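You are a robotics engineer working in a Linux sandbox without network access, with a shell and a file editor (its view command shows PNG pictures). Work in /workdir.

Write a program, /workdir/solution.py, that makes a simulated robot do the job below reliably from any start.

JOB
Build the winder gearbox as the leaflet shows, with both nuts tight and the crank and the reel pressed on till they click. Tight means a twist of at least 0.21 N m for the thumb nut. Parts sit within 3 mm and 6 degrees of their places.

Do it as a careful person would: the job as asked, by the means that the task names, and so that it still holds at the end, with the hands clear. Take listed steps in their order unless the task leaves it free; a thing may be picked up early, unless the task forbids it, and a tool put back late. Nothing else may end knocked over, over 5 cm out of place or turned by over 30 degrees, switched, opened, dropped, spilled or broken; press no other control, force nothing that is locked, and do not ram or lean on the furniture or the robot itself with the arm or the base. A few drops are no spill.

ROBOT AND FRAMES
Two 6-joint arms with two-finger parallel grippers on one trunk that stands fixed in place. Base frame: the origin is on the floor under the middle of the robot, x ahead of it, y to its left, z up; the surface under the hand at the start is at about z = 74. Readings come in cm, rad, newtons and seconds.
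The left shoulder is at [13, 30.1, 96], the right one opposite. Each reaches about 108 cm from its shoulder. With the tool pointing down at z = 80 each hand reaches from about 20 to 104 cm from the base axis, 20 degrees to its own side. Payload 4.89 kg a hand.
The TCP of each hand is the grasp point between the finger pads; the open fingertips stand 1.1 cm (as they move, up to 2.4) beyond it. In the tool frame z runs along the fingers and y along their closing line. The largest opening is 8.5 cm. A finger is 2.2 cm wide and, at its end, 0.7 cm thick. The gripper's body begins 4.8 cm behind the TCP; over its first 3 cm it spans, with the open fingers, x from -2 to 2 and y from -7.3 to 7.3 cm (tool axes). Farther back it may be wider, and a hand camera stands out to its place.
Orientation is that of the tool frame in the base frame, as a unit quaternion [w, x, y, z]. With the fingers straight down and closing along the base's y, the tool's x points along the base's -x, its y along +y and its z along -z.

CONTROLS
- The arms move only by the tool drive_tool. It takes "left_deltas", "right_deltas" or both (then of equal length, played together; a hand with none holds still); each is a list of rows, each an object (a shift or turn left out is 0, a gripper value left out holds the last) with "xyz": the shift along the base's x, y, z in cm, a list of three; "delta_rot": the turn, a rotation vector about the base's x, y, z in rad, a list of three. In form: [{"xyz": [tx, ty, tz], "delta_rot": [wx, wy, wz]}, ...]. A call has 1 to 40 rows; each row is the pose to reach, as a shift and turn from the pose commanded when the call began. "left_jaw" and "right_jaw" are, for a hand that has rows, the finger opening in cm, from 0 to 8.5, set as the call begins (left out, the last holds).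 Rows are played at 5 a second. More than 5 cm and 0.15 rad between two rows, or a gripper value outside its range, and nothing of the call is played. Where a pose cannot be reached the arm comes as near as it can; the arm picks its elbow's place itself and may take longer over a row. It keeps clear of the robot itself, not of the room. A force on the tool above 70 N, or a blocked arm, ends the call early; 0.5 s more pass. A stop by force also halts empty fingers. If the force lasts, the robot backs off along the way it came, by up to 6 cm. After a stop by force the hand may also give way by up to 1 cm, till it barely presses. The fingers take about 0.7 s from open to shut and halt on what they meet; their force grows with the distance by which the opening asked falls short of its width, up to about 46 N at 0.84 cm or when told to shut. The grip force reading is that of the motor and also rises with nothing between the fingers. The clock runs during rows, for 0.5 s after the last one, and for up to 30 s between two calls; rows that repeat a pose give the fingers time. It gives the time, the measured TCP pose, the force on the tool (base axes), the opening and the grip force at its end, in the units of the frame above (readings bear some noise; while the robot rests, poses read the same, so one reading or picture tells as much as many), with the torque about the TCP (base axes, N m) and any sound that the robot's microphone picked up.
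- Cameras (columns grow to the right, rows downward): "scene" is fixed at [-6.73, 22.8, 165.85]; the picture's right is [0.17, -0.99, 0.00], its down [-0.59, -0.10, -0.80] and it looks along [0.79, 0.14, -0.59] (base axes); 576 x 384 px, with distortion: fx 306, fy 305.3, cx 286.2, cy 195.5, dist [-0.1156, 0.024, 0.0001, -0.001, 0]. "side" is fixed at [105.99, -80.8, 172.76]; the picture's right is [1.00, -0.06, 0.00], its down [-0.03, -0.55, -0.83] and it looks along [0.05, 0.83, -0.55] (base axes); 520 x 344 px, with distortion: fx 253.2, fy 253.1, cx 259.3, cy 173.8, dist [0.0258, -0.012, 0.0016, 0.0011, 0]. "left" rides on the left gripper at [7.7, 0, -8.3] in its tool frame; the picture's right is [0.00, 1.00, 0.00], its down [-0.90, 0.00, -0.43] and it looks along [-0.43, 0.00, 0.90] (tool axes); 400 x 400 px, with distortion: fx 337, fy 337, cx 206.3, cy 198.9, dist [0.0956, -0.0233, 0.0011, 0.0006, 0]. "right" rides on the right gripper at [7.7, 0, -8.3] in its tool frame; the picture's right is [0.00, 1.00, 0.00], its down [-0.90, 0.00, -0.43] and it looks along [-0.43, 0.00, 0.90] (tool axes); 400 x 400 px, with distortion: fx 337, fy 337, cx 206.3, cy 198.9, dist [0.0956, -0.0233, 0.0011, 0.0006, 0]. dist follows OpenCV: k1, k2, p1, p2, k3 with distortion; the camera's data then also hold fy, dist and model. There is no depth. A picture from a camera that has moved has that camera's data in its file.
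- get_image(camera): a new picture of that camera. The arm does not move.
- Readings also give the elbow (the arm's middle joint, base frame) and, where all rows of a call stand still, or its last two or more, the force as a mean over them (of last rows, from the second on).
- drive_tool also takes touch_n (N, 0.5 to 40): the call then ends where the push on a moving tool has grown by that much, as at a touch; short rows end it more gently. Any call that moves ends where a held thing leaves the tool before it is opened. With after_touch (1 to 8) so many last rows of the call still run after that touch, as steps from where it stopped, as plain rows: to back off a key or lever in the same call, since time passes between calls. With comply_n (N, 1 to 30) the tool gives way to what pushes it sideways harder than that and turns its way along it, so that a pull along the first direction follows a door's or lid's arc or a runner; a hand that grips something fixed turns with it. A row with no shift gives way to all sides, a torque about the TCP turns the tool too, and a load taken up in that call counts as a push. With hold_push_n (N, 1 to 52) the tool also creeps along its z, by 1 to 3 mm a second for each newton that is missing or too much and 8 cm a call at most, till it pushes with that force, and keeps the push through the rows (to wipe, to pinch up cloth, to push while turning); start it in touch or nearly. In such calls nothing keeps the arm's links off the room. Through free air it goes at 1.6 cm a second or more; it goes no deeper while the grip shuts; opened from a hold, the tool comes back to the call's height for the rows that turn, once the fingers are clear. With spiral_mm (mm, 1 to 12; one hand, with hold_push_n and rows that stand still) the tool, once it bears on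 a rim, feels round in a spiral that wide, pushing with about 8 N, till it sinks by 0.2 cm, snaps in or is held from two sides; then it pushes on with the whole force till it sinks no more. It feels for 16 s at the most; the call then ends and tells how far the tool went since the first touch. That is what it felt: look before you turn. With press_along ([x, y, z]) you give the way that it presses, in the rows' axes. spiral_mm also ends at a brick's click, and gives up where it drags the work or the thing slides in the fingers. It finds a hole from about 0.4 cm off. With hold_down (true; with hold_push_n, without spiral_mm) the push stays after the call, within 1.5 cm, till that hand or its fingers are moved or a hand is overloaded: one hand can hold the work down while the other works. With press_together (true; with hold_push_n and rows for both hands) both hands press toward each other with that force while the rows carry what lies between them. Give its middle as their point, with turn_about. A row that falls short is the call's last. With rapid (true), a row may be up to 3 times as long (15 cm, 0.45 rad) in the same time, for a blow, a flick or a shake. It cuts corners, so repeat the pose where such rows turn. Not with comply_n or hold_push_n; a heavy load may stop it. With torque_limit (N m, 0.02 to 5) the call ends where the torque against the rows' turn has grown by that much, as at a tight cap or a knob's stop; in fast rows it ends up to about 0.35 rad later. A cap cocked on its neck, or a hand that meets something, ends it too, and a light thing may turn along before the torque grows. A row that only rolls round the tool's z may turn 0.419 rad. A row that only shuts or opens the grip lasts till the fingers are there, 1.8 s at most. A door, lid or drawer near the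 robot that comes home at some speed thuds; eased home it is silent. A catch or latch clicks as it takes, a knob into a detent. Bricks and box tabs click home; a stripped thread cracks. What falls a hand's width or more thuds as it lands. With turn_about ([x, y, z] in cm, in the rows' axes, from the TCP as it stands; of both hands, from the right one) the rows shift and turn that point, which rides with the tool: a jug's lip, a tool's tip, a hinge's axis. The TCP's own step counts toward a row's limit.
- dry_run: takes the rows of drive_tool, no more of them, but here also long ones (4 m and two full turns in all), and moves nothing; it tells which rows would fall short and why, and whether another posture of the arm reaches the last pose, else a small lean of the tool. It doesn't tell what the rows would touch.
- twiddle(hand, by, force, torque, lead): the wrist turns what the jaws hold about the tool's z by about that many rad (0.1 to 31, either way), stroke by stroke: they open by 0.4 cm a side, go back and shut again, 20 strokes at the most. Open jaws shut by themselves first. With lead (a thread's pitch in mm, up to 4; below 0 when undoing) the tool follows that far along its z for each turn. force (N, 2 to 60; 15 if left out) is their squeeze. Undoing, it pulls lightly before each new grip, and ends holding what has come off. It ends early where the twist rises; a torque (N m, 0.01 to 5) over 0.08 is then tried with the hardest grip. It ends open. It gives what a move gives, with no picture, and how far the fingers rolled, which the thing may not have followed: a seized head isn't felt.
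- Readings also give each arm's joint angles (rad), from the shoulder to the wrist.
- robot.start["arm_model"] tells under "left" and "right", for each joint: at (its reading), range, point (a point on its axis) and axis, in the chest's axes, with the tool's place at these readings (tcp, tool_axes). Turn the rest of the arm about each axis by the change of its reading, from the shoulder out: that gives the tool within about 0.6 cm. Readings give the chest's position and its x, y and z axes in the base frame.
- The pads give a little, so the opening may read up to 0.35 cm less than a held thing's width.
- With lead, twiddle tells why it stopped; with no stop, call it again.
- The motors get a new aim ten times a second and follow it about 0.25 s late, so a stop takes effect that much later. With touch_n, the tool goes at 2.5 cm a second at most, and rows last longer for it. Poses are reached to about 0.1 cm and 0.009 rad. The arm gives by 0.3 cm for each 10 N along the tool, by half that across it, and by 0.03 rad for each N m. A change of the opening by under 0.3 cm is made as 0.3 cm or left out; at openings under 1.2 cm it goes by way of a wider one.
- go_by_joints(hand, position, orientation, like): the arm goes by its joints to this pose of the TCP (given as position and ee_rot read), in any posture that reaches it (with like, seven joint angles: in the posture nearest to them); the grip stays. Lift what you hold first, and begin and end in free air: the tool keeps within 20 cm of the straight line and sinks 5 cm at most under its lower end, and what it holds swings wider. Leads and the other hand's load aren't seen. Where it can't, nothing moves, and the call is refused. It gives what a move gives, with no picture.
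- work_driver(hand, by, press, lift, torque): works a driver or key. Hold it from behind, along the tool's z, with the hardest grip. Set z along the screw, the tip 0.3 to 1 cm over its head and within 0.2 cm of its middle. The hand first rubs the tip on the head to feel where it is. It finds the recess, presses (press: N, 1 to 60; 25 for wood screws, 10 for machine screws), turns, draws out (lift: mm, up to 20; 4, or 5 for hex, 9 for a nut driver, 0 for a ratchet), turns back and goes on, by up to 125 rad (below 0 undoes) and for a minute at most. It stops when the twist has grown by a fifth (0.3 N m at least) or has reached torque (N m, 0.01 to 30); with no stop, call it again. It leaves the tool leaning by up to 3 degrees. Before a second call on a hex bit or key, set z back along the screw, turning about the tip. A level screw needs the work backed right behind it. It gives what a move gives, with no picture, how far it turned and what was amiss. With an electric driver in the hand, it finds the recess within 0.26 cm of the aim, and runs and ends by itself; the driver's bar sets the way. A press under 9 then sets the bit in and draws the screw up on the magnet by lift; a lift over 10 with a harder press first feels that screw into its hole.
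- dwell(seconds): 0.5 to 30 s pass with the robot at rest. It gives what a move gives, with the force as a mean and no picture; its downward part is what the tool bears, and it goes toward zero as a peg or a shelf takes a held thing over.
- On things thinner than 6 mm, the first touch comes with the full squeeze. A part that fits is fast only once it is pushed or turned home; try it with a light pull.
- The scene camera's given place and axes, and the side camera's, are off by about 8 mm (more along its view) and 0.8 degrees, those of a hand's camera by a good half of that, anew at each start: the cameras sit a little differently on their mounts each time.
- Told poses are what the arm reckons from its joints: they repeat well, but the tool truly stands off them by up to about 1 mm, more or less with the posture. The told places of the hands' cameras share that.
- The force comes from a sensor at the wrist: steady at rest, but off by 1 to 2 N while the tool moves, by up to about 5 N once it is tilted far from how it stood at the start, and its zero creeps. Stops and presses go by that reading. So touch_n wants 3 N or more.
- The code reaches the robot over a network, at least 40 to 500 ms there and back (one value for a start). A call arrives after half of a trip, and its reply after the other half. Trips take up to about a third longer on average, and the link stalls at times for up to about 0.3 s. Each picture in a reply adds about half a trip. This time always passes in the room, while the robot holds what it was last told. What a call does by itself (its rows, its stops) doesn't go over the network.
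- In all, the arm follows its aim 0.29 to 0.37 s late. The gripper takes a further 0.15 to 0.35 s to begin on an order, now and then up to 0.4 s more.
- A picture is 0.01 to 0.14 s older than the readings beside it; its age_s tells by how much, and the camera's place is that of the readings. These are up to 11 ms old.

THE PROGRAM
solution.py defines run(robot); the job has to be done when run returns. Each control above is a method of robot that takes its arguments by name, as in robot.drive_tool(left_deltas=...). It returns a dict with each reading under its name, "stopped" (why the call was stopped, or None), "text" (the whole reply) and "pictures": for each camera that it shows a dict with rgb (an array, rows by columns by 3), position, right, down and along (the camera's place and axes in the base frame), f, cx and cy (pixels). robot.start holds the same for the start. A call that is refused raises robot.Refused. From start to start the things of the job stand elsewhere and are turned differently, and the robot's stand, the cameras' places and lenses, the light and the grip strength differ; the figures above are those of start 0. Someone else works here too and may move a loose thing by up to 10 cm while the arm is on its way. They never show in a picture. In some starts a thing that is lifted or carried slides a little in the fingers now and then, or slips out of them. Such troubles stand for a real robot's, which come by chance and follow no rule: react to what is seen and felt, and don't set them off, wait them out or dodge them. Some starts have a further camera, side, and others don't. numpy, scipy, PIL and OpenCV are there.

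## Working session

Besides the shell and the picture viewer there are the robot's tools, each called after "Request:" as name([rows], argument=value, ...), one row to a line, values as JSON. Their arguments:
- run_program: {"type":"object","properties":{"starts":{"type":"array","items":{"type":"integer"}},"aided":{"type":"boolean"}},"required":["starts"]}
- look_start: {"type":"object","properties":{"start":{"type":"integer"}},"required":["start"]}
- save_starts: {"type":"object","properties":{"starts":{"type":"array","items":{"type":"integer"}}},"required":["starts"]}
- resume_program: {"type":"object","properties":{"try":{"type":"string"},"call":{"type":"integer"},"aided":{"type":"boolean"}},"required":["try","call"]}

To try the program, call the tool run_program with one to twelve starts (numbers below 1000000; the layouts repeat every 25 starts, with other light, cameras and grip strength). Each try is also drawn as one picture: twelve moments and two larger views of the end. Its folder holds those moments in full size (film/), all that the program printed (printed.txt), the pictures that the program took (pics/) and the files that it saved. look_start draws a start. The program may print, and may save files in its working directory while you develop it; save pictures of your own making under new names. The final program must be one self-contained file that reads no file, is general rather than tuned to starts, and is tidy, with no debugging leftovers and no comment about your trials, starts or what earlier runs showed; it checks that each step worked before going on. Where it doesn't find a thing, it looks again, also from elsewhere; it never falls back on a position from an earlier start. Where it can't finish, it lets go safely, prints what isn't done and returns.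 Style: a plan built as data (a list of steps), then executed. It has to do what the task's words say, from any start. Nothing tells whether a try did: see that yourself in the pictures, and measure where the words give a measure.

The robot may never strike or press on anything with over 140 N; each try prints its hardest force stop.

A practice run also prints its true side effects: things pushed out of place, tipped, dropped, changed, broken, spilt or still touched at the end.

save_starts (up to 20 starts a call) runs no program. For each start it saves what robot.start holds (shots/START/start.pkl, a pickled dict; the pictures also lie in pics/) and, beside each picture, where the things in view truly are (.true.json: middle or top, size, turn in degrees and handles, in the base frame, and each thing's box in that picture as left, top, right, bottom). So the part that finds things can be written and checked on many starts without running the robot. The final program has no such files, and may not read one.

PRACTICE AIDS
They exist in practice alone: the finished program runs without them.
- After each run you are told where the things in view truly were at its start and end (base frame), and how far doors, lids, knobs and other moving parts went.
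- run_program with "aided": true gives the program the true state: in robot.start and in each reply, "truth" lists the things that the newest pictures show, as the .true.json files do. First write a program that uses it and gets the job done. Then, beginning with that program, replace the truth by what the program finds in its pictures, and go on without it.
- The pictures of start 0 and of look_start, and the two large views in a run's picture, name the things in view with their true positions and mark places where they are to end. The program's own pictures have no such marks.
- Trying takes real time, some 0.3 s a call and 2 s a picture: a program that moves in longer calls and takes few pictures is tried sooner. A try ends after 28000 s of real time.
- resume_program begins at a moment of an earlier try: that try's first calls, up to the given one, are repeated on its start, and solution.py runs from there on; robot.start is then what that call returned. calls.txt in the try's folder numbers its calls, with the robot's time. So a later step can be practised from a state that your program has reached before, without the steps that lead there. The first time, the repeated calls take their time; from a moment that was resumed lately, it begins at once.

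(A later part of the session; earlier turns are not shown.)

```bash
cd /workdir; cat src/a_core.py src/b_view.py src/c_kit.py
```

```text
"""Builds the winder gearbox of the leaflet with one arm and its hand camera.

Lengths are in cm, angles in rad, forces in N.  Once the base plate is found, all work is
done in the kit's frame: origin on the board under the middle of the plate, x toward the
blue mark, y toward the cover's rest, z up.
"""
import re
from dataclasses import dataclass, replace

import cv2
import numpy as np
from scipy import ndimage
from scipy.optimize import least_squares
from scipy.spatial.transform import Rotation

# ---------------------------------------------------------------- geometry

X, Y, Z = np.eye(3)
DOWN = np.diag([-1.0, 1.0, -1.0])          # the tool's axes with the fingers straight down


class Trouble(Exception):
    """A step did not go as it should; it may be tried again."""


class Failure(Exception):
    """The job cannot be finished."""


def unit(v):
    v = np.asarray(v, float)
    return v / np.maximum(np.linalg.norm(v, axis=-1, keepdims=True), 1e-12)


def turn(rotvec):
    return Rotation.from_rotvec(rotvec).as_matrix()


def rotvec(matrix):
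    return Rotation.from_matrix(matrix).as_rotvec()


def wrap(angle):
    return (angle + np.pi) % (2 * np.pi) - np.pi


def heading(v):
    return np.arctan2(v[..., 1], v[..., 0])


def level(angle):
    """The horizontal unit vector(s) with this heading."""
    return np.stack([np.cos(angle), np.sin(angle), np.zeros_like(angle)], -1)


def swing(a, b):
    """The rotation vector of the shortest turn from direction a to direction b."""
    axis = np.cross(a, b)
    sine = np.linalg.norm(axis)
    if sine < 1e-9:
        return np.zeros(3) if a @ b > 0 else np.pi * unit(np.cross(a, [0.6, 0.8, 0.1]))
    return axis / sine * np.arctan2(sine, a @ b)


class Pose:
    """A place p and axes R (columns); `a @ b` chains poses, `a(points)` maps points."""

    def __init__(self, p=(0, 0, 0), R=np.eye(3)):
        self.p, self.R = np.array(p, float), np.array(R, float)

    def __matmul__(self, other):
        return Pose(self(other.p), self.R @ other.R)

    def __call__(self, points):
        return np.asarray(points, float) @ self.R.T + self.p

    def local(self, points):
        return (np.asarray(points, float) - self.p) @ self.R

    def inverse(self):
        return Pose(-self.p @ self.R, self.R.T)

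    def shifted(self, by):
        return Pose(self.p + by, self.R)

    def turned(self, by, about):
        R = turn(by)
        return Pose(about + R @ (self.p - about), R @ self.R)

    @property
    def axis(self):
        return self.R[:, 2]

    @property
    def tilt(self):
        return np.arccos(np.clip(self.R[2, 2], -1, 1))


# ---------------------------------------------------------------- pictures

MOUNT = Pose([7.7, 0.0, -8.3], turn([-0.3488, -0.3488, 1.5424]))   # the camera's usual place on the tool


def finger_tip(jaw):
    """How far the finger tips stand beyond the TCP at this opening."""
    return np.sqrt(33.05 - (jaw / 2 - 0.55) ** 2) - 3.3


class View:
    """One picture of a hand's camera, with the tool's pose and the opening at that time."""

    def __init__(self, picture, jaw, frame, mount, told_mount):
        self.rgb = np.asarray(picture["rgb"], np.float32)
        self.focal = np.array([picture["f"], picture.get("fy", picture["f"])], float)
        self.centre = np.array([picture["cx"], picture["cy"]], float)
        self.dist = np.array(picture.get("dist", np.zeros(5)), float)
        axes = np.column_stack([picture["right"], picture["down"], picture["along"]])
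        self.tool_in_base = Pose(picture["position"], turn(rotvec(axes))) @ told_mount.inverse()
        self.jaw = jaw
        self.size = np.array(self.rgb.shape[1::-1])
        smooth = cv2.GaussianBlur(self.rgb, (0, 0), 0.6)
        red, green, blue = np.moveaxis(smooth, -1, 0)
        self.tones = np.dstack([(red + green + blue) / 3, red - green, (red + green) / 2 - blue])
        self.shades = {}
        self.place(frame, mount)

    def place(self, frame, mount):
        self.tool = frame.inverse() @ self.tool_in_base
        self.camera = self.tool @ mount

    def project(self, points, camera=None):
        local = (camera or self.camera).local(points)
        xy = local[..., :2] / np.maximum(local[..., 2:], 0.1)
        x, y = np.moveaxis(np.clip(xy, -1.5, 1.5), -1, 0)
        k1, k2, p1, p2, k3 = self.dist
        r2 = x * x + y * y
        gain = 1 + r2 * (k1 + r2 * (k2 + r2 * k3))
        return np.stack([x * gain + 2 * p1 * x * y + p2 * (r2 + 2 * x * x),
                         y * gain + 2 * p2 * x * y + p1 * (r2 + 2 * y * y)], -1) * self.focal + self.centre

    def rays(self, pixels):
        matrix = np.array([[self.focal[0], 0, self.centre[0]], [0, self.focal[1], self.centre[1]], [0, 0, 1]])
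        xy = cv2.undistortPoints(np.array(pixels, float).reshape(-1, 1, 2), matrix, self.dist)[:, 0]
        return unit(np.column_stack([xy, np.ones(len(xy))])) @ self.camera.R.T

    def on_plane(self, pixels, z):
        rays = self.rays(pixels)
        return self.camera.p + rays * ((z - self.camera.p[2]) / np.minimum(rays[:, 2:], -1e-3))

    def scale(self, point):
        """Pixels per cm at this point."""
        return self.focal[0] / np.linalg.norm(point - self.camera.p)

    def within(self, pixels, margin=3):
        return np.all((pixels >= margin) & (pixels <= self.size - 1 - margin), -1)

    def sample(self, image, pixels):
        grid = np.asarray(pixels, np.float32)
        flat = grid.reshape(len(grid), -1, 2)
        values = cv2.remap(image, flat, None, cv2.INTER_LINEAR, borderMode=cv2.BORDER_REPLICATE)
        return values.reshape(grid.shape[:-1] + image.shape[2:])

    def paint(self, clouds, grow=0):
        """The mask of the pixels that the convex hulls of these point clouds cover."""
        mask = np.zeros(self.rgb.shape[:2], np.uint8)
        for cloud in clouds:
            hull = cv2.convexHull(np.int32(self.project(cloud) * 16))
            cv2.fillConvexPoly(mask, hull, 1, shift=4)
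        return cv2.dilate(mask, np.ones((2 * grow + 1,) * 2, np.uint8)) > 0


@dataclass
class Edges:
    """Points on a thing's edges, each with the edge's direction and its outward side."""
    points: np.ndarray
    along: np.ndarray
    outward: np.ndarray
    contrast: np.ndarray        # the outward change of tones to look for; all 0 for any change

    @staticmethod
    def line(a, b, outward, count, contrast=(0, 0, 0)):
        rows = (np.tile(np.array(v, float), (count, 1)) for v in (unit(np.subtract(b, a)), outward, contrast))
        return Edges(np.linspace(a, b, count), *rows)

    @staticmethod
    def circle(centre, radius, angles, contrast=(0, 0, 0)):
        return Edges(centre + radius * level(angles), level(angles + np.pi / 2), level(angles),
                     np.tile(np.array(contrast, float), (len(angles), 1)))

    @staticmethod
    def join(parts):
        return Edges(*(np.concatenate(column) for column in zip(*(vars(e).values() for e in parts))))

    def __getitem__(self, keep):
        return Edges(*(column[keep] for column in vars(self).values()))


BRIGHTER = (1, 0, 0)


class Match:
    """Where a view shows these edges, searched within `reach` pixels across each of them."""
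    STEP, FAINT = 0.5, 2.5

    def __init__(self, view, edges, pose, reach, image=None):
        pixels = view.project(pose(edges.points))
        along = view.project(pose(edges.points + 0.02 * edges.along)) - pixels
        outward = view.project(pose(edges.points + 0.02 * edges.outward)) - pixels
        normal = unit(along[:, ::-1] * [1, -1])
        normal[(normal * outward).sum(1) < 0] *= -1
        seen = view.within(pixels, reach + 2)
        edges, pixels, normal = edges[seen], pixels[seen], normal[seen]
        self.view, self.count = view, len(pixels)
        if not self.count:
            self.points, self.pixels, self.normal, self.weight = np.zeros((0, 3)), pixels, normal, np.zeros(0)
            return
        steps = np.arange(-reach - 1.5, reach + 1.6, self.STEP)
        profile = view.sample(view.tones if image is None else image, pixels[:, None] + steps[:, None] * normal[:, None])
        slope = (profile[:, 3:] + profile[:, 2:-1] - profile[:, 1:-2] - profile[:, :-3]) / (4 * self.STEP)
        steps = (steps[3:] + steps[:-3]) / 2
        signed = (slope * edges.contrast[:, None]).sum(-1)
        strength = np.where(edges.contrast.any(1)[:, None], signed, np.linalg.norm(slope, axis=-1))
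        before, here, after = strength[:, :-2], strength[:, 1:-1], strength[:, 2:]
        peaks = np.where((here >= before) & (here > after), np.maximum(here, 0), 0)
        best = np.argmax(peaks * np.exp(-0.8 * (steps[1:-1] / reach) ** 2), 1)
        rows = np.arange(self.count)
        before, here, after = before[rows, best], here[rows, best], after[rows, best]
        offset = steps[best + 1] + self.STEP * (before - after) / (2 * np.minimum(before - 2 * here + after, -1e-6))
        found = peaks[rows, best] > self.FAINT
        self.points, self.normal = edges.points[found], normal[found]
        self.pixels = (pixels + offset[:, None] * normal)[found]
        self.weight = np.minimum(here[found] / 14, 1)

    def misses(self, pose, camera=None):
        """How far each edge point of the thing at this pose lies from where it was seen."""
        return ((self.view.project(pose(self.points), camera) - self.pixels) * self.normal).sum(1)

    def support(self, pose):
        """How many of the edge points the picture bears out."""
        return float(np.sum(np.sqrt(self.weight) * np.exp(-0.5 * (self.misses(pose) / 0.7) ** 2)))


def soften(misses, scale):
    """Residuals whose squares sum to a Cauchy loss, so that stray edges count little."""
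    return np.sign(misses) * scale * np.sqrt(np.log1p((misses / scale) ** 2))


# ---------------------------------------------------------------- the kit and the calibration

PLATE_TOP, PLATE_HALF = 2.0, np.array([12.5, 3.5])
MARK_X, MARK_Y, MARK_Z, MARK_HALF = 5.7, -2.8, 2.03, np.array([1.3, 0.4])
AXLE_X, STUD_X = (-5.7, -1.9, 1.9, 5.7), (-11.2, 11.2)
REDDER, BLUER = np.array([0, 1.0, 0]), np.array([0, 0, -1.0])


def blobs(mask):
    """The connected patches of a mask, each as an array of its pixels."""
    labels, _ = ndimage.label(mask)
    for number, box in enumerate(ndimage.find_objects(labels), 1):
        rows, columns = np.nonzero(labels[box] == number)
        yield np.column_stack([columns + box[1].start, rows + box[0].start])


def kit_frame(red_mark, blue_mark):
    axes = turn(heading(blue_mark - red_mark) * Z)
    return Pose((red_mark + blue_mark) / 2 - axes @ [0, MARK_Y, MARK_Z], axes)


def spot_marks(view, z):
    """The middles of the plate's red and blue mark, if the view shows them at about height z."""
    red, green, blue = np.moveaxis(cv2.GaussianBlur(view.rgb, (0, 0), 0.7) + 8, -1, 0)

    def marks(mask):
        patches = (view.on_plane(pixels, z) for pixels in blobs(mask) if len(pixels) >= 8)
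        return [spots for spots in patches if 1.3 < np.linalg.norm(np.ptp(spots, axis=0)) < 5]

    xs = np.linspace(-9, 9, 13)
    plate = np.array([[x, y, PLATE_TOP] for x in xs for y in (-1.4, 1.4, 2.6)])
    board = np.array([[x, 7.0, 0] for x in xs])
    blue_marks, found = marks((blue > 1.45 * red) & (blue > 1.2 * green)), []
    for a in marks((red > 1.5 * green) & (red > 1.35 * blue) & (green < 1.25 * blue)):
        for b in blue_marks:
            frame = kit_frame(a.mean(0), b.mean(0))
            on, beside = (view.sample(view.rgb, view.project(frame(p)))[:, 0] for p in (plate, board))
            darkness = np.percentile(on, 80) / (np.percentile(beside, 75) + 1)
            misfit = abs(np.linalg.norm(b.mean(0) - a.mean(0)) - 2 * MARK_X)
            breadth = sum(np.std(mark @ frame.R[:, 1]) for mark in (a, b))
            if misfit < 1.3 and darkness < 0.75 and breadth < 0.95:
                found.append((darkness + breadth + 0.2 * misfit, (a.mean(0), b.mean(0))))
    return min(found, key=lambda row: row[0])[1] if found else None


def mark_edges():
    lines = []
    for x, colour in ((-MARK_X, REDDER), (MARK_X, BLUER)):
        middle = np.array([x, MARK_Y, MARK_Z])
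        for side in (-1, 1):
            a, b = middle + side * MARK_HALF[1] * Y, middle + side * MARK_HALF[0] * X
            lines += [Edges.line(a - X, a + X, side * Y, 8, -colour),
                      Edges.line(b - 0.2 * Y, b + 0.2 * Y, side * X, 5, -colour)]
    return Edges.join(lines)


def plate_edges(eye):
    """The plate's outline, where it stands out against the board when seen from eye."""
    lines = []
    for outward, along, half, length in ((X, Y, PLATE_HALF[0], 1.6), (Y, X, PLATE_HALF[1], 9.5)):
        for side in (-1, 1):
            middle = side * half * outward + PLATE_TOP * Z
            if side * outward @ (eye - middle) < -2:
                lines.append(Edges.line(middle - length * along, middle + length * along,
                                        side * outward, int(4 + 1.5 * length), BRIGHTER))
    return Edges.join(lines + [mark_edges()])


def finger_edges(jaw):
    """The outline of the pads in the tool frame; their rounded tips are seen set back."""
    tip, lines = finger_tip(jaw), []
    for side in (-1, 1):
        y = side * jaw / 2
        lines += [Edges.line([0.88, y + 0.15 * side, tip], [0.88, y + 0.5 * side, tip], Z, 5, BRIGHTER),
                  Edges.line([0.55, y, tip], [-0.55, y, tip], -side * Y, 4, BRIGHTER),
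                  Edges.line([-1.1, y, tip - 0.7], [-1.1, y, tip - 2.7], -side * Y, 4, BRIGHTER)]
    return Edges.join(lines)


def finger_clouds(jaw):
    """Point clouds in the tool frame whose hulls hold the fingers as the camera sees them."""
    tip = finger_tip(jaw)
    pieces = ([(1.1, 0, 0.75, 0), (1.1, 0, 0.75, 3.8)],
              [(0.8, 0.5, 1.0, 0.5), (0.8, 0.5, 1.4, 1.2), (0.9, 0.5, 1.6, 3.5)],
              [(1.8, 0.1, 1.5, 3.6), (1.8, 0.1, 3.2, 4.3), (1.8, 0.1, 4.2, 5.6), (1.8, 0.1, 4.5, 7.5)])
    return [np.array([[sx * x, side * (jaw / 2 + y), tip - back]
                      for x, inner, outer, back in piece for y in (inner, outer) for sx in (-1, 1)])
            for side in (-1, 1) for piece in pieces]


def fingers_in(view, grow=1):
    return view.paint([view.tool(cloud) for cloud in finger_clouds(view.jaw)], grow)


def unhidden(view, edges, pose, mask):
    pixels = np.clip(np.int32(view.project(pose(edges.points)) + 0.5), 0, view.size - 1)
    return edges[~mask[pixels[:, 1], pixels[:, 0]]]


def calibrate(views, frame, mount):
    """Fits the kit's frame and the camera's true mount: to the plate's marks, then its edges, then the fingers too."""
    def unpack(v):
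        return Pose(v[:3], turn(v[3] * Z)), Pose(MOUNT.p + v[4:7], MOUNT.R @ turn(v[7:]))

    def residuals(v):
        kit, camera = unpack(v)
        rows = [0.3 * soften(view.project(kit(middles), view.tool_in_base @ camera) - pixels, 6).ravel()
                for view, pixels in sightings]
        rows += [np.sqrt(m.weight) * soften(m.misses(kit, m.view.tool_in_base @ camera), reach / 4) for m in plates]
        rows += [0.5 * np.sqrt(m.weight) * soften(m.misses(Pose(), camera), pad_reach / 6) for m in pads]
        return np.concatenate(rows + [v[4:7] / 0.7, v[7:] / 0.012])

    def fitted():
        return least_squares(residuals, values, x_scale=np.r_[1, 1, 1, 0.05, 1, 1, 1, 0.05, 0.05, 0.05]).x

    middles, sightings, plates, pads = [[x, MARK_Y, MARK_Z] for x in (-MARK_X, MARK_X)], [], [], []
    for view in views:
        view.place(frame, mount)
        marks = spot_marks(view, PLATE_TOP)
        sightings += [(view, view.project(marks))] if marks else []
    values = np.r_[frame.p, heading(frame.R[:, 0]), mount.p - MOUNT.p, rotvec(MOUNT.R.T @ mount.R)]
    values = fitted()
    for reach, pad_reach in ((9, 0), (5, 0), (3, 0), (2, 0), (2.5, 9), (2.5, 6), (2, 4), (1.5, 2.5), (1.5, 2.5)):
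        frame, mount = unpack(values)
        sightings, plates, pads = [], [], []
        for view in views:
            view.place(frame, mount)
            edges = mark_edges() if reach > 4 else plate_edges(view.camera.p)
            plates.append(Match(view, unhidden(view, edges, Pose(), fingers_in(view, 4)), Pose(), reach))
            pads += [Match(view, finger_edges(view.jaw), view.tool, pad_reach)] if pad_reach else []
        values = fitted()
    frame, mount = unpack(values)
    for view in views:
        view.place(frame, mount)
    quality = sum(m.support(Pose()) for m in plates) / max(sum(m.count for m in plates), 1)
    return frame, mount, quality
```

```bash
cd /workdir; cat src/d_arm.py src/e_parts.py
```

```text
# ---------------------------------------------------------------- the arm

FLIP = np.diag([1.0, -1.0, -1.0])          # the tool's axes with the fingers down and the camera toward +x


def tool_axes(spin, lean=(0, 0, 0)):
    """Fingers down with the camera toward heading `spin`, then tipped by the rotation vector `lean`."""
    return turn(lean) @ turn(spin * Z) @ FLIP


def spin_and_lean(R):
    lean = swing(-Z, R[:, 2])
    return heading((turn(-lean) @ R)[:, 0]), lean


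class Arm:
    """One arm with its elbow up, steered in `frame`."""
    LINKS, SIDE, WRIST, TOOL = 81.7, 13.4, 10.0, 24.2      # its lengths
    FOLD, ROLL, LOW = 61.0, 2.95, 16.5                     # the limits of its posture

    def __init__(self, robot, hand):
        self.robot, self.hand = robot, hand
        self.hub_in_base = np.add(robot.start["arm_model"][hand]["point"][0], robot.start["chest position"])
        self.sign = -1.0 if hand == "left" else 1.0
        self.frame, self.mount, self.told_mount = Pose(), MOUNT, MOUNT
        self.reply, self.bias, self.sounds = robot.start, np.zeros(3), []
        self.aim_in_base = self.told

    @property
    def told(self):
        w, x, y, z = self.reply[self.hand + "_ee_rot"]
        return Pose(self.reply[self.hand + "_position"], Rotation.from_quat([x, y, z, w]).as_matrix())

    @property
    def pose(self):
        """Where the tool is, as the last reply tells it."""
        return self.frame.inverse() @ self.told.shifted(self.bias)

    @property
    def aim(self):
        """Where the tool was last sent."""
        return self.frame.inverse() @ self.aim_in_base

    @property
    def hub(self):
        return self.frame.local(self.hub_in_base)

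    @property
    def jaw(self):
        return float(self.reply[self.hand + "_gripper_width"])

    @property
    def force(self):
        return np.array(self.reply[self.hand + "_contact_force"]) @ self.frame.R

    @property
    def has_clicked(self):
        return self.sounds[-1:] in (["snap"], ["click"])

    def posture(self, p, R):
        """At these poses: the reach that the arm has to spare, the roll of its last joint and its wrist's height."""
        wrist = p - self.TOOL * R[..., 2] - self.hub
        radius = np.hypot(wrist[..., 0], wrist[..., 1])
        azimuth = heading(wrist) - self.sign * np.arcsin(np.minimum(self.SIDE / radius, 1))
        fifth = unit(np.cross(R[..., 2], level(azimuth + np.pi / 2)))
        fourth = wrist - self.WRIST * fifth
        spare = self.LINKS - np.hypot((fourth * level(azimuth)).sum(-1), fourth[..., 2])
        roll = np.arctan2((fifth * R[..., 1]).sum(-1), -(fifth * R[..., 0]).sum(-1))
        return spare, roll, fourth[..., 2] + self.hub[2]

    def reaches(self, p, R, margin=0.8):
        spare, roll, height = self.posture(p, R)
        return (spare > margin) & (spare < self.FOLD) & (np.abs(roll) < self.ROLL) & (height > self.LOW)

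    def call(self, control, **arguments):
        """Runs a control after which the tool's aim is wherever it has ended."""
        self.reply = getattr(self.robot, control)(**arguments)
        self.aim_in_base = self.told.shifted(self.bias)
        self.listen(self.reply)
        return self.reply

    def listen(self, reply):
        for line in reply["text"].splitlines():
            self.sounds += re.findall(r"snap|click|pop", line.partition("heard:")[2])

    def is_at(self, goal):
        return np.linalg.norm(self.pose.p - goal.p) < 0.5 and np.linalg.norm(rotvec(self.pose.R @ goal.R.T)) < 0.1

    def drive(self, poses, jaw=None, **options):
        """Plays these poses as rows; tells why the call was stopped, if it was."""
        start, goals = self.aim_in_base, [self.frame @ pose for pose in poses]
        options[self.hand + "_deltas"] = [{"xyz": (goal.p - start.p).tolist(),
                                           "delta_rot": rotvec(goal.R @ start.R.T).tolist()} for goal in goals]
        if jaw is not None:
            options[self.hand + "_jaw"] = float(np.clip(jaw, 0, 8.5))
        stopped = self.call("drive_tool", **options)["stopped"]
        if not stopped and "hold_push_n" not in options and self.is_at(poses[-1]):
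            self.aim_in_base = goals[-1]
        return stopped

    def push(self, poses, force, **options):
        """Plays these poses while pushing with this force, and then eases off till the tool barely presses."""
        self.drive(poses, hold_push_n=force, **options)
        for _ in range(6):
            if self.force[2] < 3:
                break
            self.drive([self.aim.shifted(0.04 * self.force[2] * Z)] * 2)
            self.aim_in_base = self.told.shifted(self.bias)

    def path(self, start, goal, step, twist=0.13):
        """Rows from start to goal that roll the tool the way round which its last joint allows."""
        (spin0, lean0), (spin1, lean1) = spin_and_lean(start.R), spin_and_lean(goal.R)
        roll = self.posture(start.p, start.R)[1] - self.posture(goal.p, goal.R)[1]
        spin = wrap(spin1 - spin0)
        if abs(spin) > 0.3:
            spin = roll + wrap(spin - roll)
        count = np.linalg.norm(goal.p - start.p) / step, (abs(spin) + np.linalg.norm(lean1 - lean0)) / twist
        count = max(1, int(np.ceil(max(count))))
        return [Pose(start.p + t * (goal.p - start.p), tool_axes(spin0 + t * spin, lean0 + t * (lean1 - lean0)))
                for t in np.arange(1, count + 1) / count]

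    def go(self, *goals, jaw=None, step=3.5, settle=1, **options):
        """Moves straight from goal to goal; tells why it was stopped, if it was."""
        rows, start = [], self.aim
        for goal in goals:
            rows += self.path(start, goal, step)
            start = goal
        rows += [start] * settle
        while rows:
            turned = np.cumsum([np.linalg.norm(rotvec(b.R @ a.R.T)) for a, b in zip([self.aim] + rows, rows)])
            count = min(40, int(np.sum(turned < 2.8)))
            stopped = self.drive(rows[:count], jaw, **options)
            if stopped:
                return stopped
            rows = rows[count:]
        return None

    def set_jaw(self, jaw):
        return self.drive([self.aim] * 2, jaw)

    def look(self):
        """A picture from the hand's camera; the tool must rest in free air."""
        reply = self.robot.get_image(camera=self.hand)
        self.listen(reply)
        view = View(reply["pictures"][self.hand], self.jaw, self.frame, self.mount, self.told_mount)
        self.bias = view.tool_in_base.p - self.told.p
        self.aim_in_base = view.tool_in_base
        return view


# ---------------------------------------------------------------- the parts

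class Solid:
    """A box, or a cylinder along z, in its owner's frame."""

    def __init__(self, xs, ys, zs, colour=None, is_round=False):
        low, high = np.array([xs, ys, zs], float).T
        self.middle, self.half = (low + high) / 2, (high - low) / 2
        self.colour, self.is_round = colour, is_round
        if is_round:
            rim = level(np.linspace(0, 2 * np.pi, 32, endpoint=False))
        else:
            rim = np.array([[-1, -1, 0], [1, -1, 0], [1, 1, 0], [-1, 1, 0]])
        self.foot, self.head = (self.middle + (rim + end * Z) * self.half for end in (-1, 1))
        self.cloud = np.vstack([self.foot, self.head])
        if self.half[0] > 7:
            spots = [[x, y, z] for x in np.linspace(-1, 1, 26) for y in np.linspace(-1, 1, 5) for z in (-1, 1)]
            self.skin = self.middle + spots * self.half
        else:
            self.skin = np.vstack([self.middle + (self.cloud - self.middle) * [across, across, along]
                                   for across, along in ((1, 1), (0.7, 1), (0.35, 1), (1, 0.35))])

    def distance(self, points):
        """How far the points lie outside; below 0 inside."""
        beyond = np.abs(points - self.middle)
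        if self.is_round:
            beyond = np.stack([np.hypot(beyond[..., 0], beyond[..., 1]), beyond[..., 2]], -1) - self.half[1:]
        else:
            beyond = beyond - self.half
        return np.linalg.norm(np.maximum(beyond, 0), axis=-1) + np.minimum(beyond.max(-1), 0)


def disc(radius, foot, head, colour=None, x=0.0):
    return Solid((x - radius, x + radius), (-radius, radius), (foot, head), colour, True)


@dataclass
class Band:
    """A stretch of a part, from `foot` to `head` along z of `frame`, that the fingers may take across its `width`."""
    width: float
    foot: float
    head: float
    floor: float = -np.inf          # the fingers must stay above this height
    spread: float = 0.08            # half the width over which a pad must bear on it
    frame: Pose = Pose()
    is_round: bool = True           # if not, the fingers must close along y
    cost: float = 0.0


@dataclass(eq=False)
class Kind:
    """A kind of part.  Its frame has the origin in the middle of its underside and z along its bore."""
    name: str
    solids: list
    bands: tuple = ()
    bores: tuple = (0.42, 0.42)     # the radius of the bore's mouth below and above
    holes: tuple = ()               # x and radius of further holes through it
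    gaps: float = 0.0               # the width of the gaps between its teeth or lobes
    meshes: bool = False            # its teeth must go between those of a gear that is there before it
    reversible: bool = False        # either end may be up
    shiny: bool = False             # upright, its side looks like the wood around it
    face: str = None                # upright, only its end tells it from its shadow, by this colour
    slant: float = 0.0              # how far the fingers may lean while they put it in

    def __post_init__(self):
        self.cloud = np.vstack([solid.cloud for solid in self.solids])
        self.height = self.cloud[:, 2].max()
        self.middle = (self.cloud.min(0) + self.cloud.max(0)) / 2
        self.balance = np.average([s.middle for s in self.solids], 0, [s.half.prod() for s in self.solids])
        self.radius = np.linalg.norm(self.cloud - self.middle, axis=1).max()
        self.colours = list(dict.fromkeys(solid.colour for solid in self.solids))
        self.is_round = all(solid.is_round and not solid.middle[0] for solid in self.solids)
        self.is_slim = self.height > 5 * np.ptp(self.cloud[:, 0])
        self.clearance = 0.0 if self.is_slim else 0.1       # kept under the finger tips as they take it
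        self.skin = np.vstack([solid.skin for solid in self.solids])
        self.feet = self.skin[self.skin[:, 2] < 0.01]

    def distance(self, points):
        return np.min([solid.distance(points) for solid in self.solids], 0)

    def topples(self, tilt):
        return self.is_slim and 0.01 < tilt < 0.9

    def stances(self):
        """Orientations spread over all the ways in which it may lie, upright first."""
        step, headings = np.pi / 10 if self.is_round else np.pi / 6, 36 if self.is_slim else 16
        tilts = np.arange(0, (np.pi / 2 if self.reversible else np.pi) + 0.01, step)
        return [turn(azimuth * Z) @ turn(tilt * Y) @ turn(spin * Z) for tilt in tilts if not self.topples(tilt)
                for azimuth in np.linspace(0, 2 * np.pi, max(1, round(headings * np.sin(tilt))), endpoint=False)
                for spin in np.arange(0, 0.1 if self.is_round else 6.2, step)]


WHEEL = Band(5.1, 0.05, 0.65, spread=0.4, cost=0.4)
AXLE = Kind("axle", [disc(0.4, 0, 5.0, "white")], [Band(0.8, 2.4, 4.9, floor=2.4)],
            bores=(0, 0), reversible=True, shiny=True, slant=0.35)
SHORT_SPACER = Kind("short spacer", [disc(0.72, 0, 1.0, "white")], [Band(1.4, 0.05, 0.95)],
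                    reversible=True, shiny=True, slant=0.2)
LONG_SPACER = Kind("long spacer", [disc(0.68, 0, 2.0, "green")], [Band(1.4, 0.05, 1.95)], reversible=True, slant=0.35)
PILLAR = Kind("pillar", [disc(0.92, 0, 3.1, "white")], [Band(1.8, 0.05, 3.05)], reversible=True, shiny=True, slant=0.35)
CRANK_GEAR = Kind("crank gear", [disc(1.5, 0, 0.8, "red"), disc(0.7, 0.8, 5.05, "red")],
                  [Band(1.4, 1.0, 5.0, floor=1.2)], gaps=0.7, slant=0.35)
DOUBLE_GEAR = Kind("double gear",
                   [disc(2.5, 0, 0.8, "yellow"), disc(1.55, 0.8, 1.8, "yellow"), disc(0.7, 1.8, 2.0, "yellow")],
                   [Band(3.15, 1.1, 1.7, floor=1.12, spread=0.4), WHEEL], gaps=0.7, meshes=True)
REEL_GEAR = Kind("reel gear", [disc(2.45, 0, 0.7, "blue"), disc(0.65, 0.7, 3.1, "blue")],
                 [Band(1.4, 1.0, 3.0, floor=1.2), WHEEL], gaps=0.7, meshes=True, slant=0.2)
NUT = Kind("thumb nut", [disc(1.33, 0.55, 1.5, "black"), disc(0.8, 0, 0.55, "yellow")],
           [Band(2.8, 0.6, 1.45, floor=0.45, spread=0.4)], gaps=0.7, face="slate")
REEL = Kind("reel", [disc(2.6, 1.95, 2.2, "white"), disc(2.6, 0, 0.25, "white"), disc(1.5, 0.25, 1.95, "white")],
            [Band(5.2, 0.1, 2.2, spread=0.3)], bores=(0.8, 0))
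CRANK = Kind("crank", [disc(1.1, 0, 1.4, "orange"), Solid((1.0, 3.8), (-0.65, 0.65), (0.05, 0.65), "orange"),
                       disc(0.55, 0.65, 2.95, "black", 3.2)],
             [Band(2.2, 0.05, 1.4), Band(1.1, 1.0, 2.85, frame=Pose(3.2 * X))]
             + [Band(1.4, -1, 1, frame=Pose(0.7 * Z, turn(side * np.pi / 2 * X)), is_round=False, cost=9)
                for side in (-1, 1)], bores=(0.8, 0))
COVER = Kind("cover", [Solid((-12.5, 12.5), (-2.6, 2.6), (0, 0.6), "teal")],
             [Band(5.2, -0.25, 0.6, spread=0.7, frame=Pose(x * X), is_round=False, cost=0.3 * abs(x))
              for x in (0, -2, 2, -3.5)], bores=(0, 0),
             holes=[(side * x, radius) for x, radius in ((1.9, 0.44), (5.7, 0.75), (11.2, 0.48)) for side in (-1, 1)])


SURE, MAYBE = 0.66, 0.45            # the scores from which a part is taken, and from which it is worth a closer look


@dataclass(eq=False)
class Thing:
    kind: Kind
    pose: Pose
    score: float = 1.0

    @property
    def middle(self):
        return self.pose(self.kind.middle)

    @property
    def is_flat(self):
        return self.pose.tilt < 0.01

    @property
    def is_level(self):
        """Whether it stands upright or lies on its side, without leaning."""
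        return self.is_flat or abs(self.pose.axis[2]) < 1e-6

    @property
    def is_racked(self):
        """Whether it is an axle that surely stands in a hole of the rack."""
        return self.score > SURE and any(np.array_equal(self.pose.p, hole) for hole in RACK_HOLES)

    def clouds(self):
        return [self.pose(solid.cloud) for solid in self.kind.solids]

    def distance(self, points):
        return self.kind.distance(self.pose.local(points))

    def flipped(self):
        return Thing(self.kind, self.pose.turned(np.pi * self.pose.R[:, 0], self.middle), self.score)


TABLE, BOARD = -1.0, Solid((-34, 34), (-10, 18), (-1, 0))
PLATE = Solid((-12.5, 12.5), (-3.5, 3.5), (0, PLATE_TOP))
RACK = Solid((-30.8, -15.5), (12.4, 14.6), (0, 1.2))
RACK_HOLES = [np.array([x, 13.5, 0]) for x in (-17.15, -21.15, -25.15, -29.15)]
COVER_REST = np.array([0, 12, 1.2])
COVER_PROPS = [Solid((x - 0.8, x + 0.8), (9.6, 14.4), (0, 1.2)) for x in (-8, 8)]
CLEATS = [Solid(sorted((10.2 * sx, 13.3 * sx)), sorted((1.0 * sy, 4.3 * sy)), (0, 1.7)) for sx in (-1, 1) for sy in (-1, 1)]
STUDS = [disc(0.4, PLATE_TOP, 7.2, x=x) for x in STUD_X]
SHAFTS = STUDS + [disc(0.4, 0.8, 5.8, x=x) for x in AXLE_X]
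MARKS = [Solid((x - 1.3, x + 1.3), (-3.2, -2.4), (1.9, MARK_Z), colour) for x, colour in ((-MARK_X, "red"), (MARK_X, "blue"))]
FIXTURES = Thing(Kind("kit", [PLATE, RACK, *COVER_PROPS, *CLEATS, *STUDS, *MARKS]), Pose())
SOCKETS = [Solid((x - 0.55, x + 0.55), (y - 0.55, y + 0.55), (z, 3), is_round=True)
           for x, y, z in RACK_HOLES + [(x, 0, 0.8) for x in AXLE_X]]


class Ground:
    """The table, the kit's board and these things on it, as something for a loose part to rest on."""

    def __init__(self, things):
        self.fixed = [(Pose(), solid) for solid in (BOARD, *FIXTURES.kind.solids)]
        self.added = [(thing.pose, solid) for thing in things for solid in thing.kind.solids]

    def gap(self, points, least_width=0.0):
        """How far the points are from it; below 0 inside."""
        low, high = points.reshape(-1, 3).min(0), points.reshape(-1, 3).max(0)
        centre, reach = (low + high) / 2, np.linalg.norm(high - low) / 2 + 1

        def nearest(solids, gaps):
            for pose, solid in solids:
                if 2 * solid.half[0] > least_width and solid.distance(pose.local(centre)) < reach:
                    gaps = np.minimum(gaps, solid.distance(pose.local(points)))
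            return gaps

        gaps = nearest(self.fixed, points[..., 2] - TABLE)
        gaps = np.maximum(gaps, -nearest([(Pose(), socket) for socket in SOCKETS], np.inf))
        return nearest(self.added, gaps)

    def under(self, points):
        """The height of the surface below each of these points."""
        lines = points[:, None] - np.arange(0, max(points[:, 2].max() - TABLE, 0) + 0.1, 0.05)[:, None] * Z
        gaps = self.gap(lines)
        return (lines[..., 2] - gaps)[np.arange(len(points)), np.argmax(gaps < 0.03, 1)]
```

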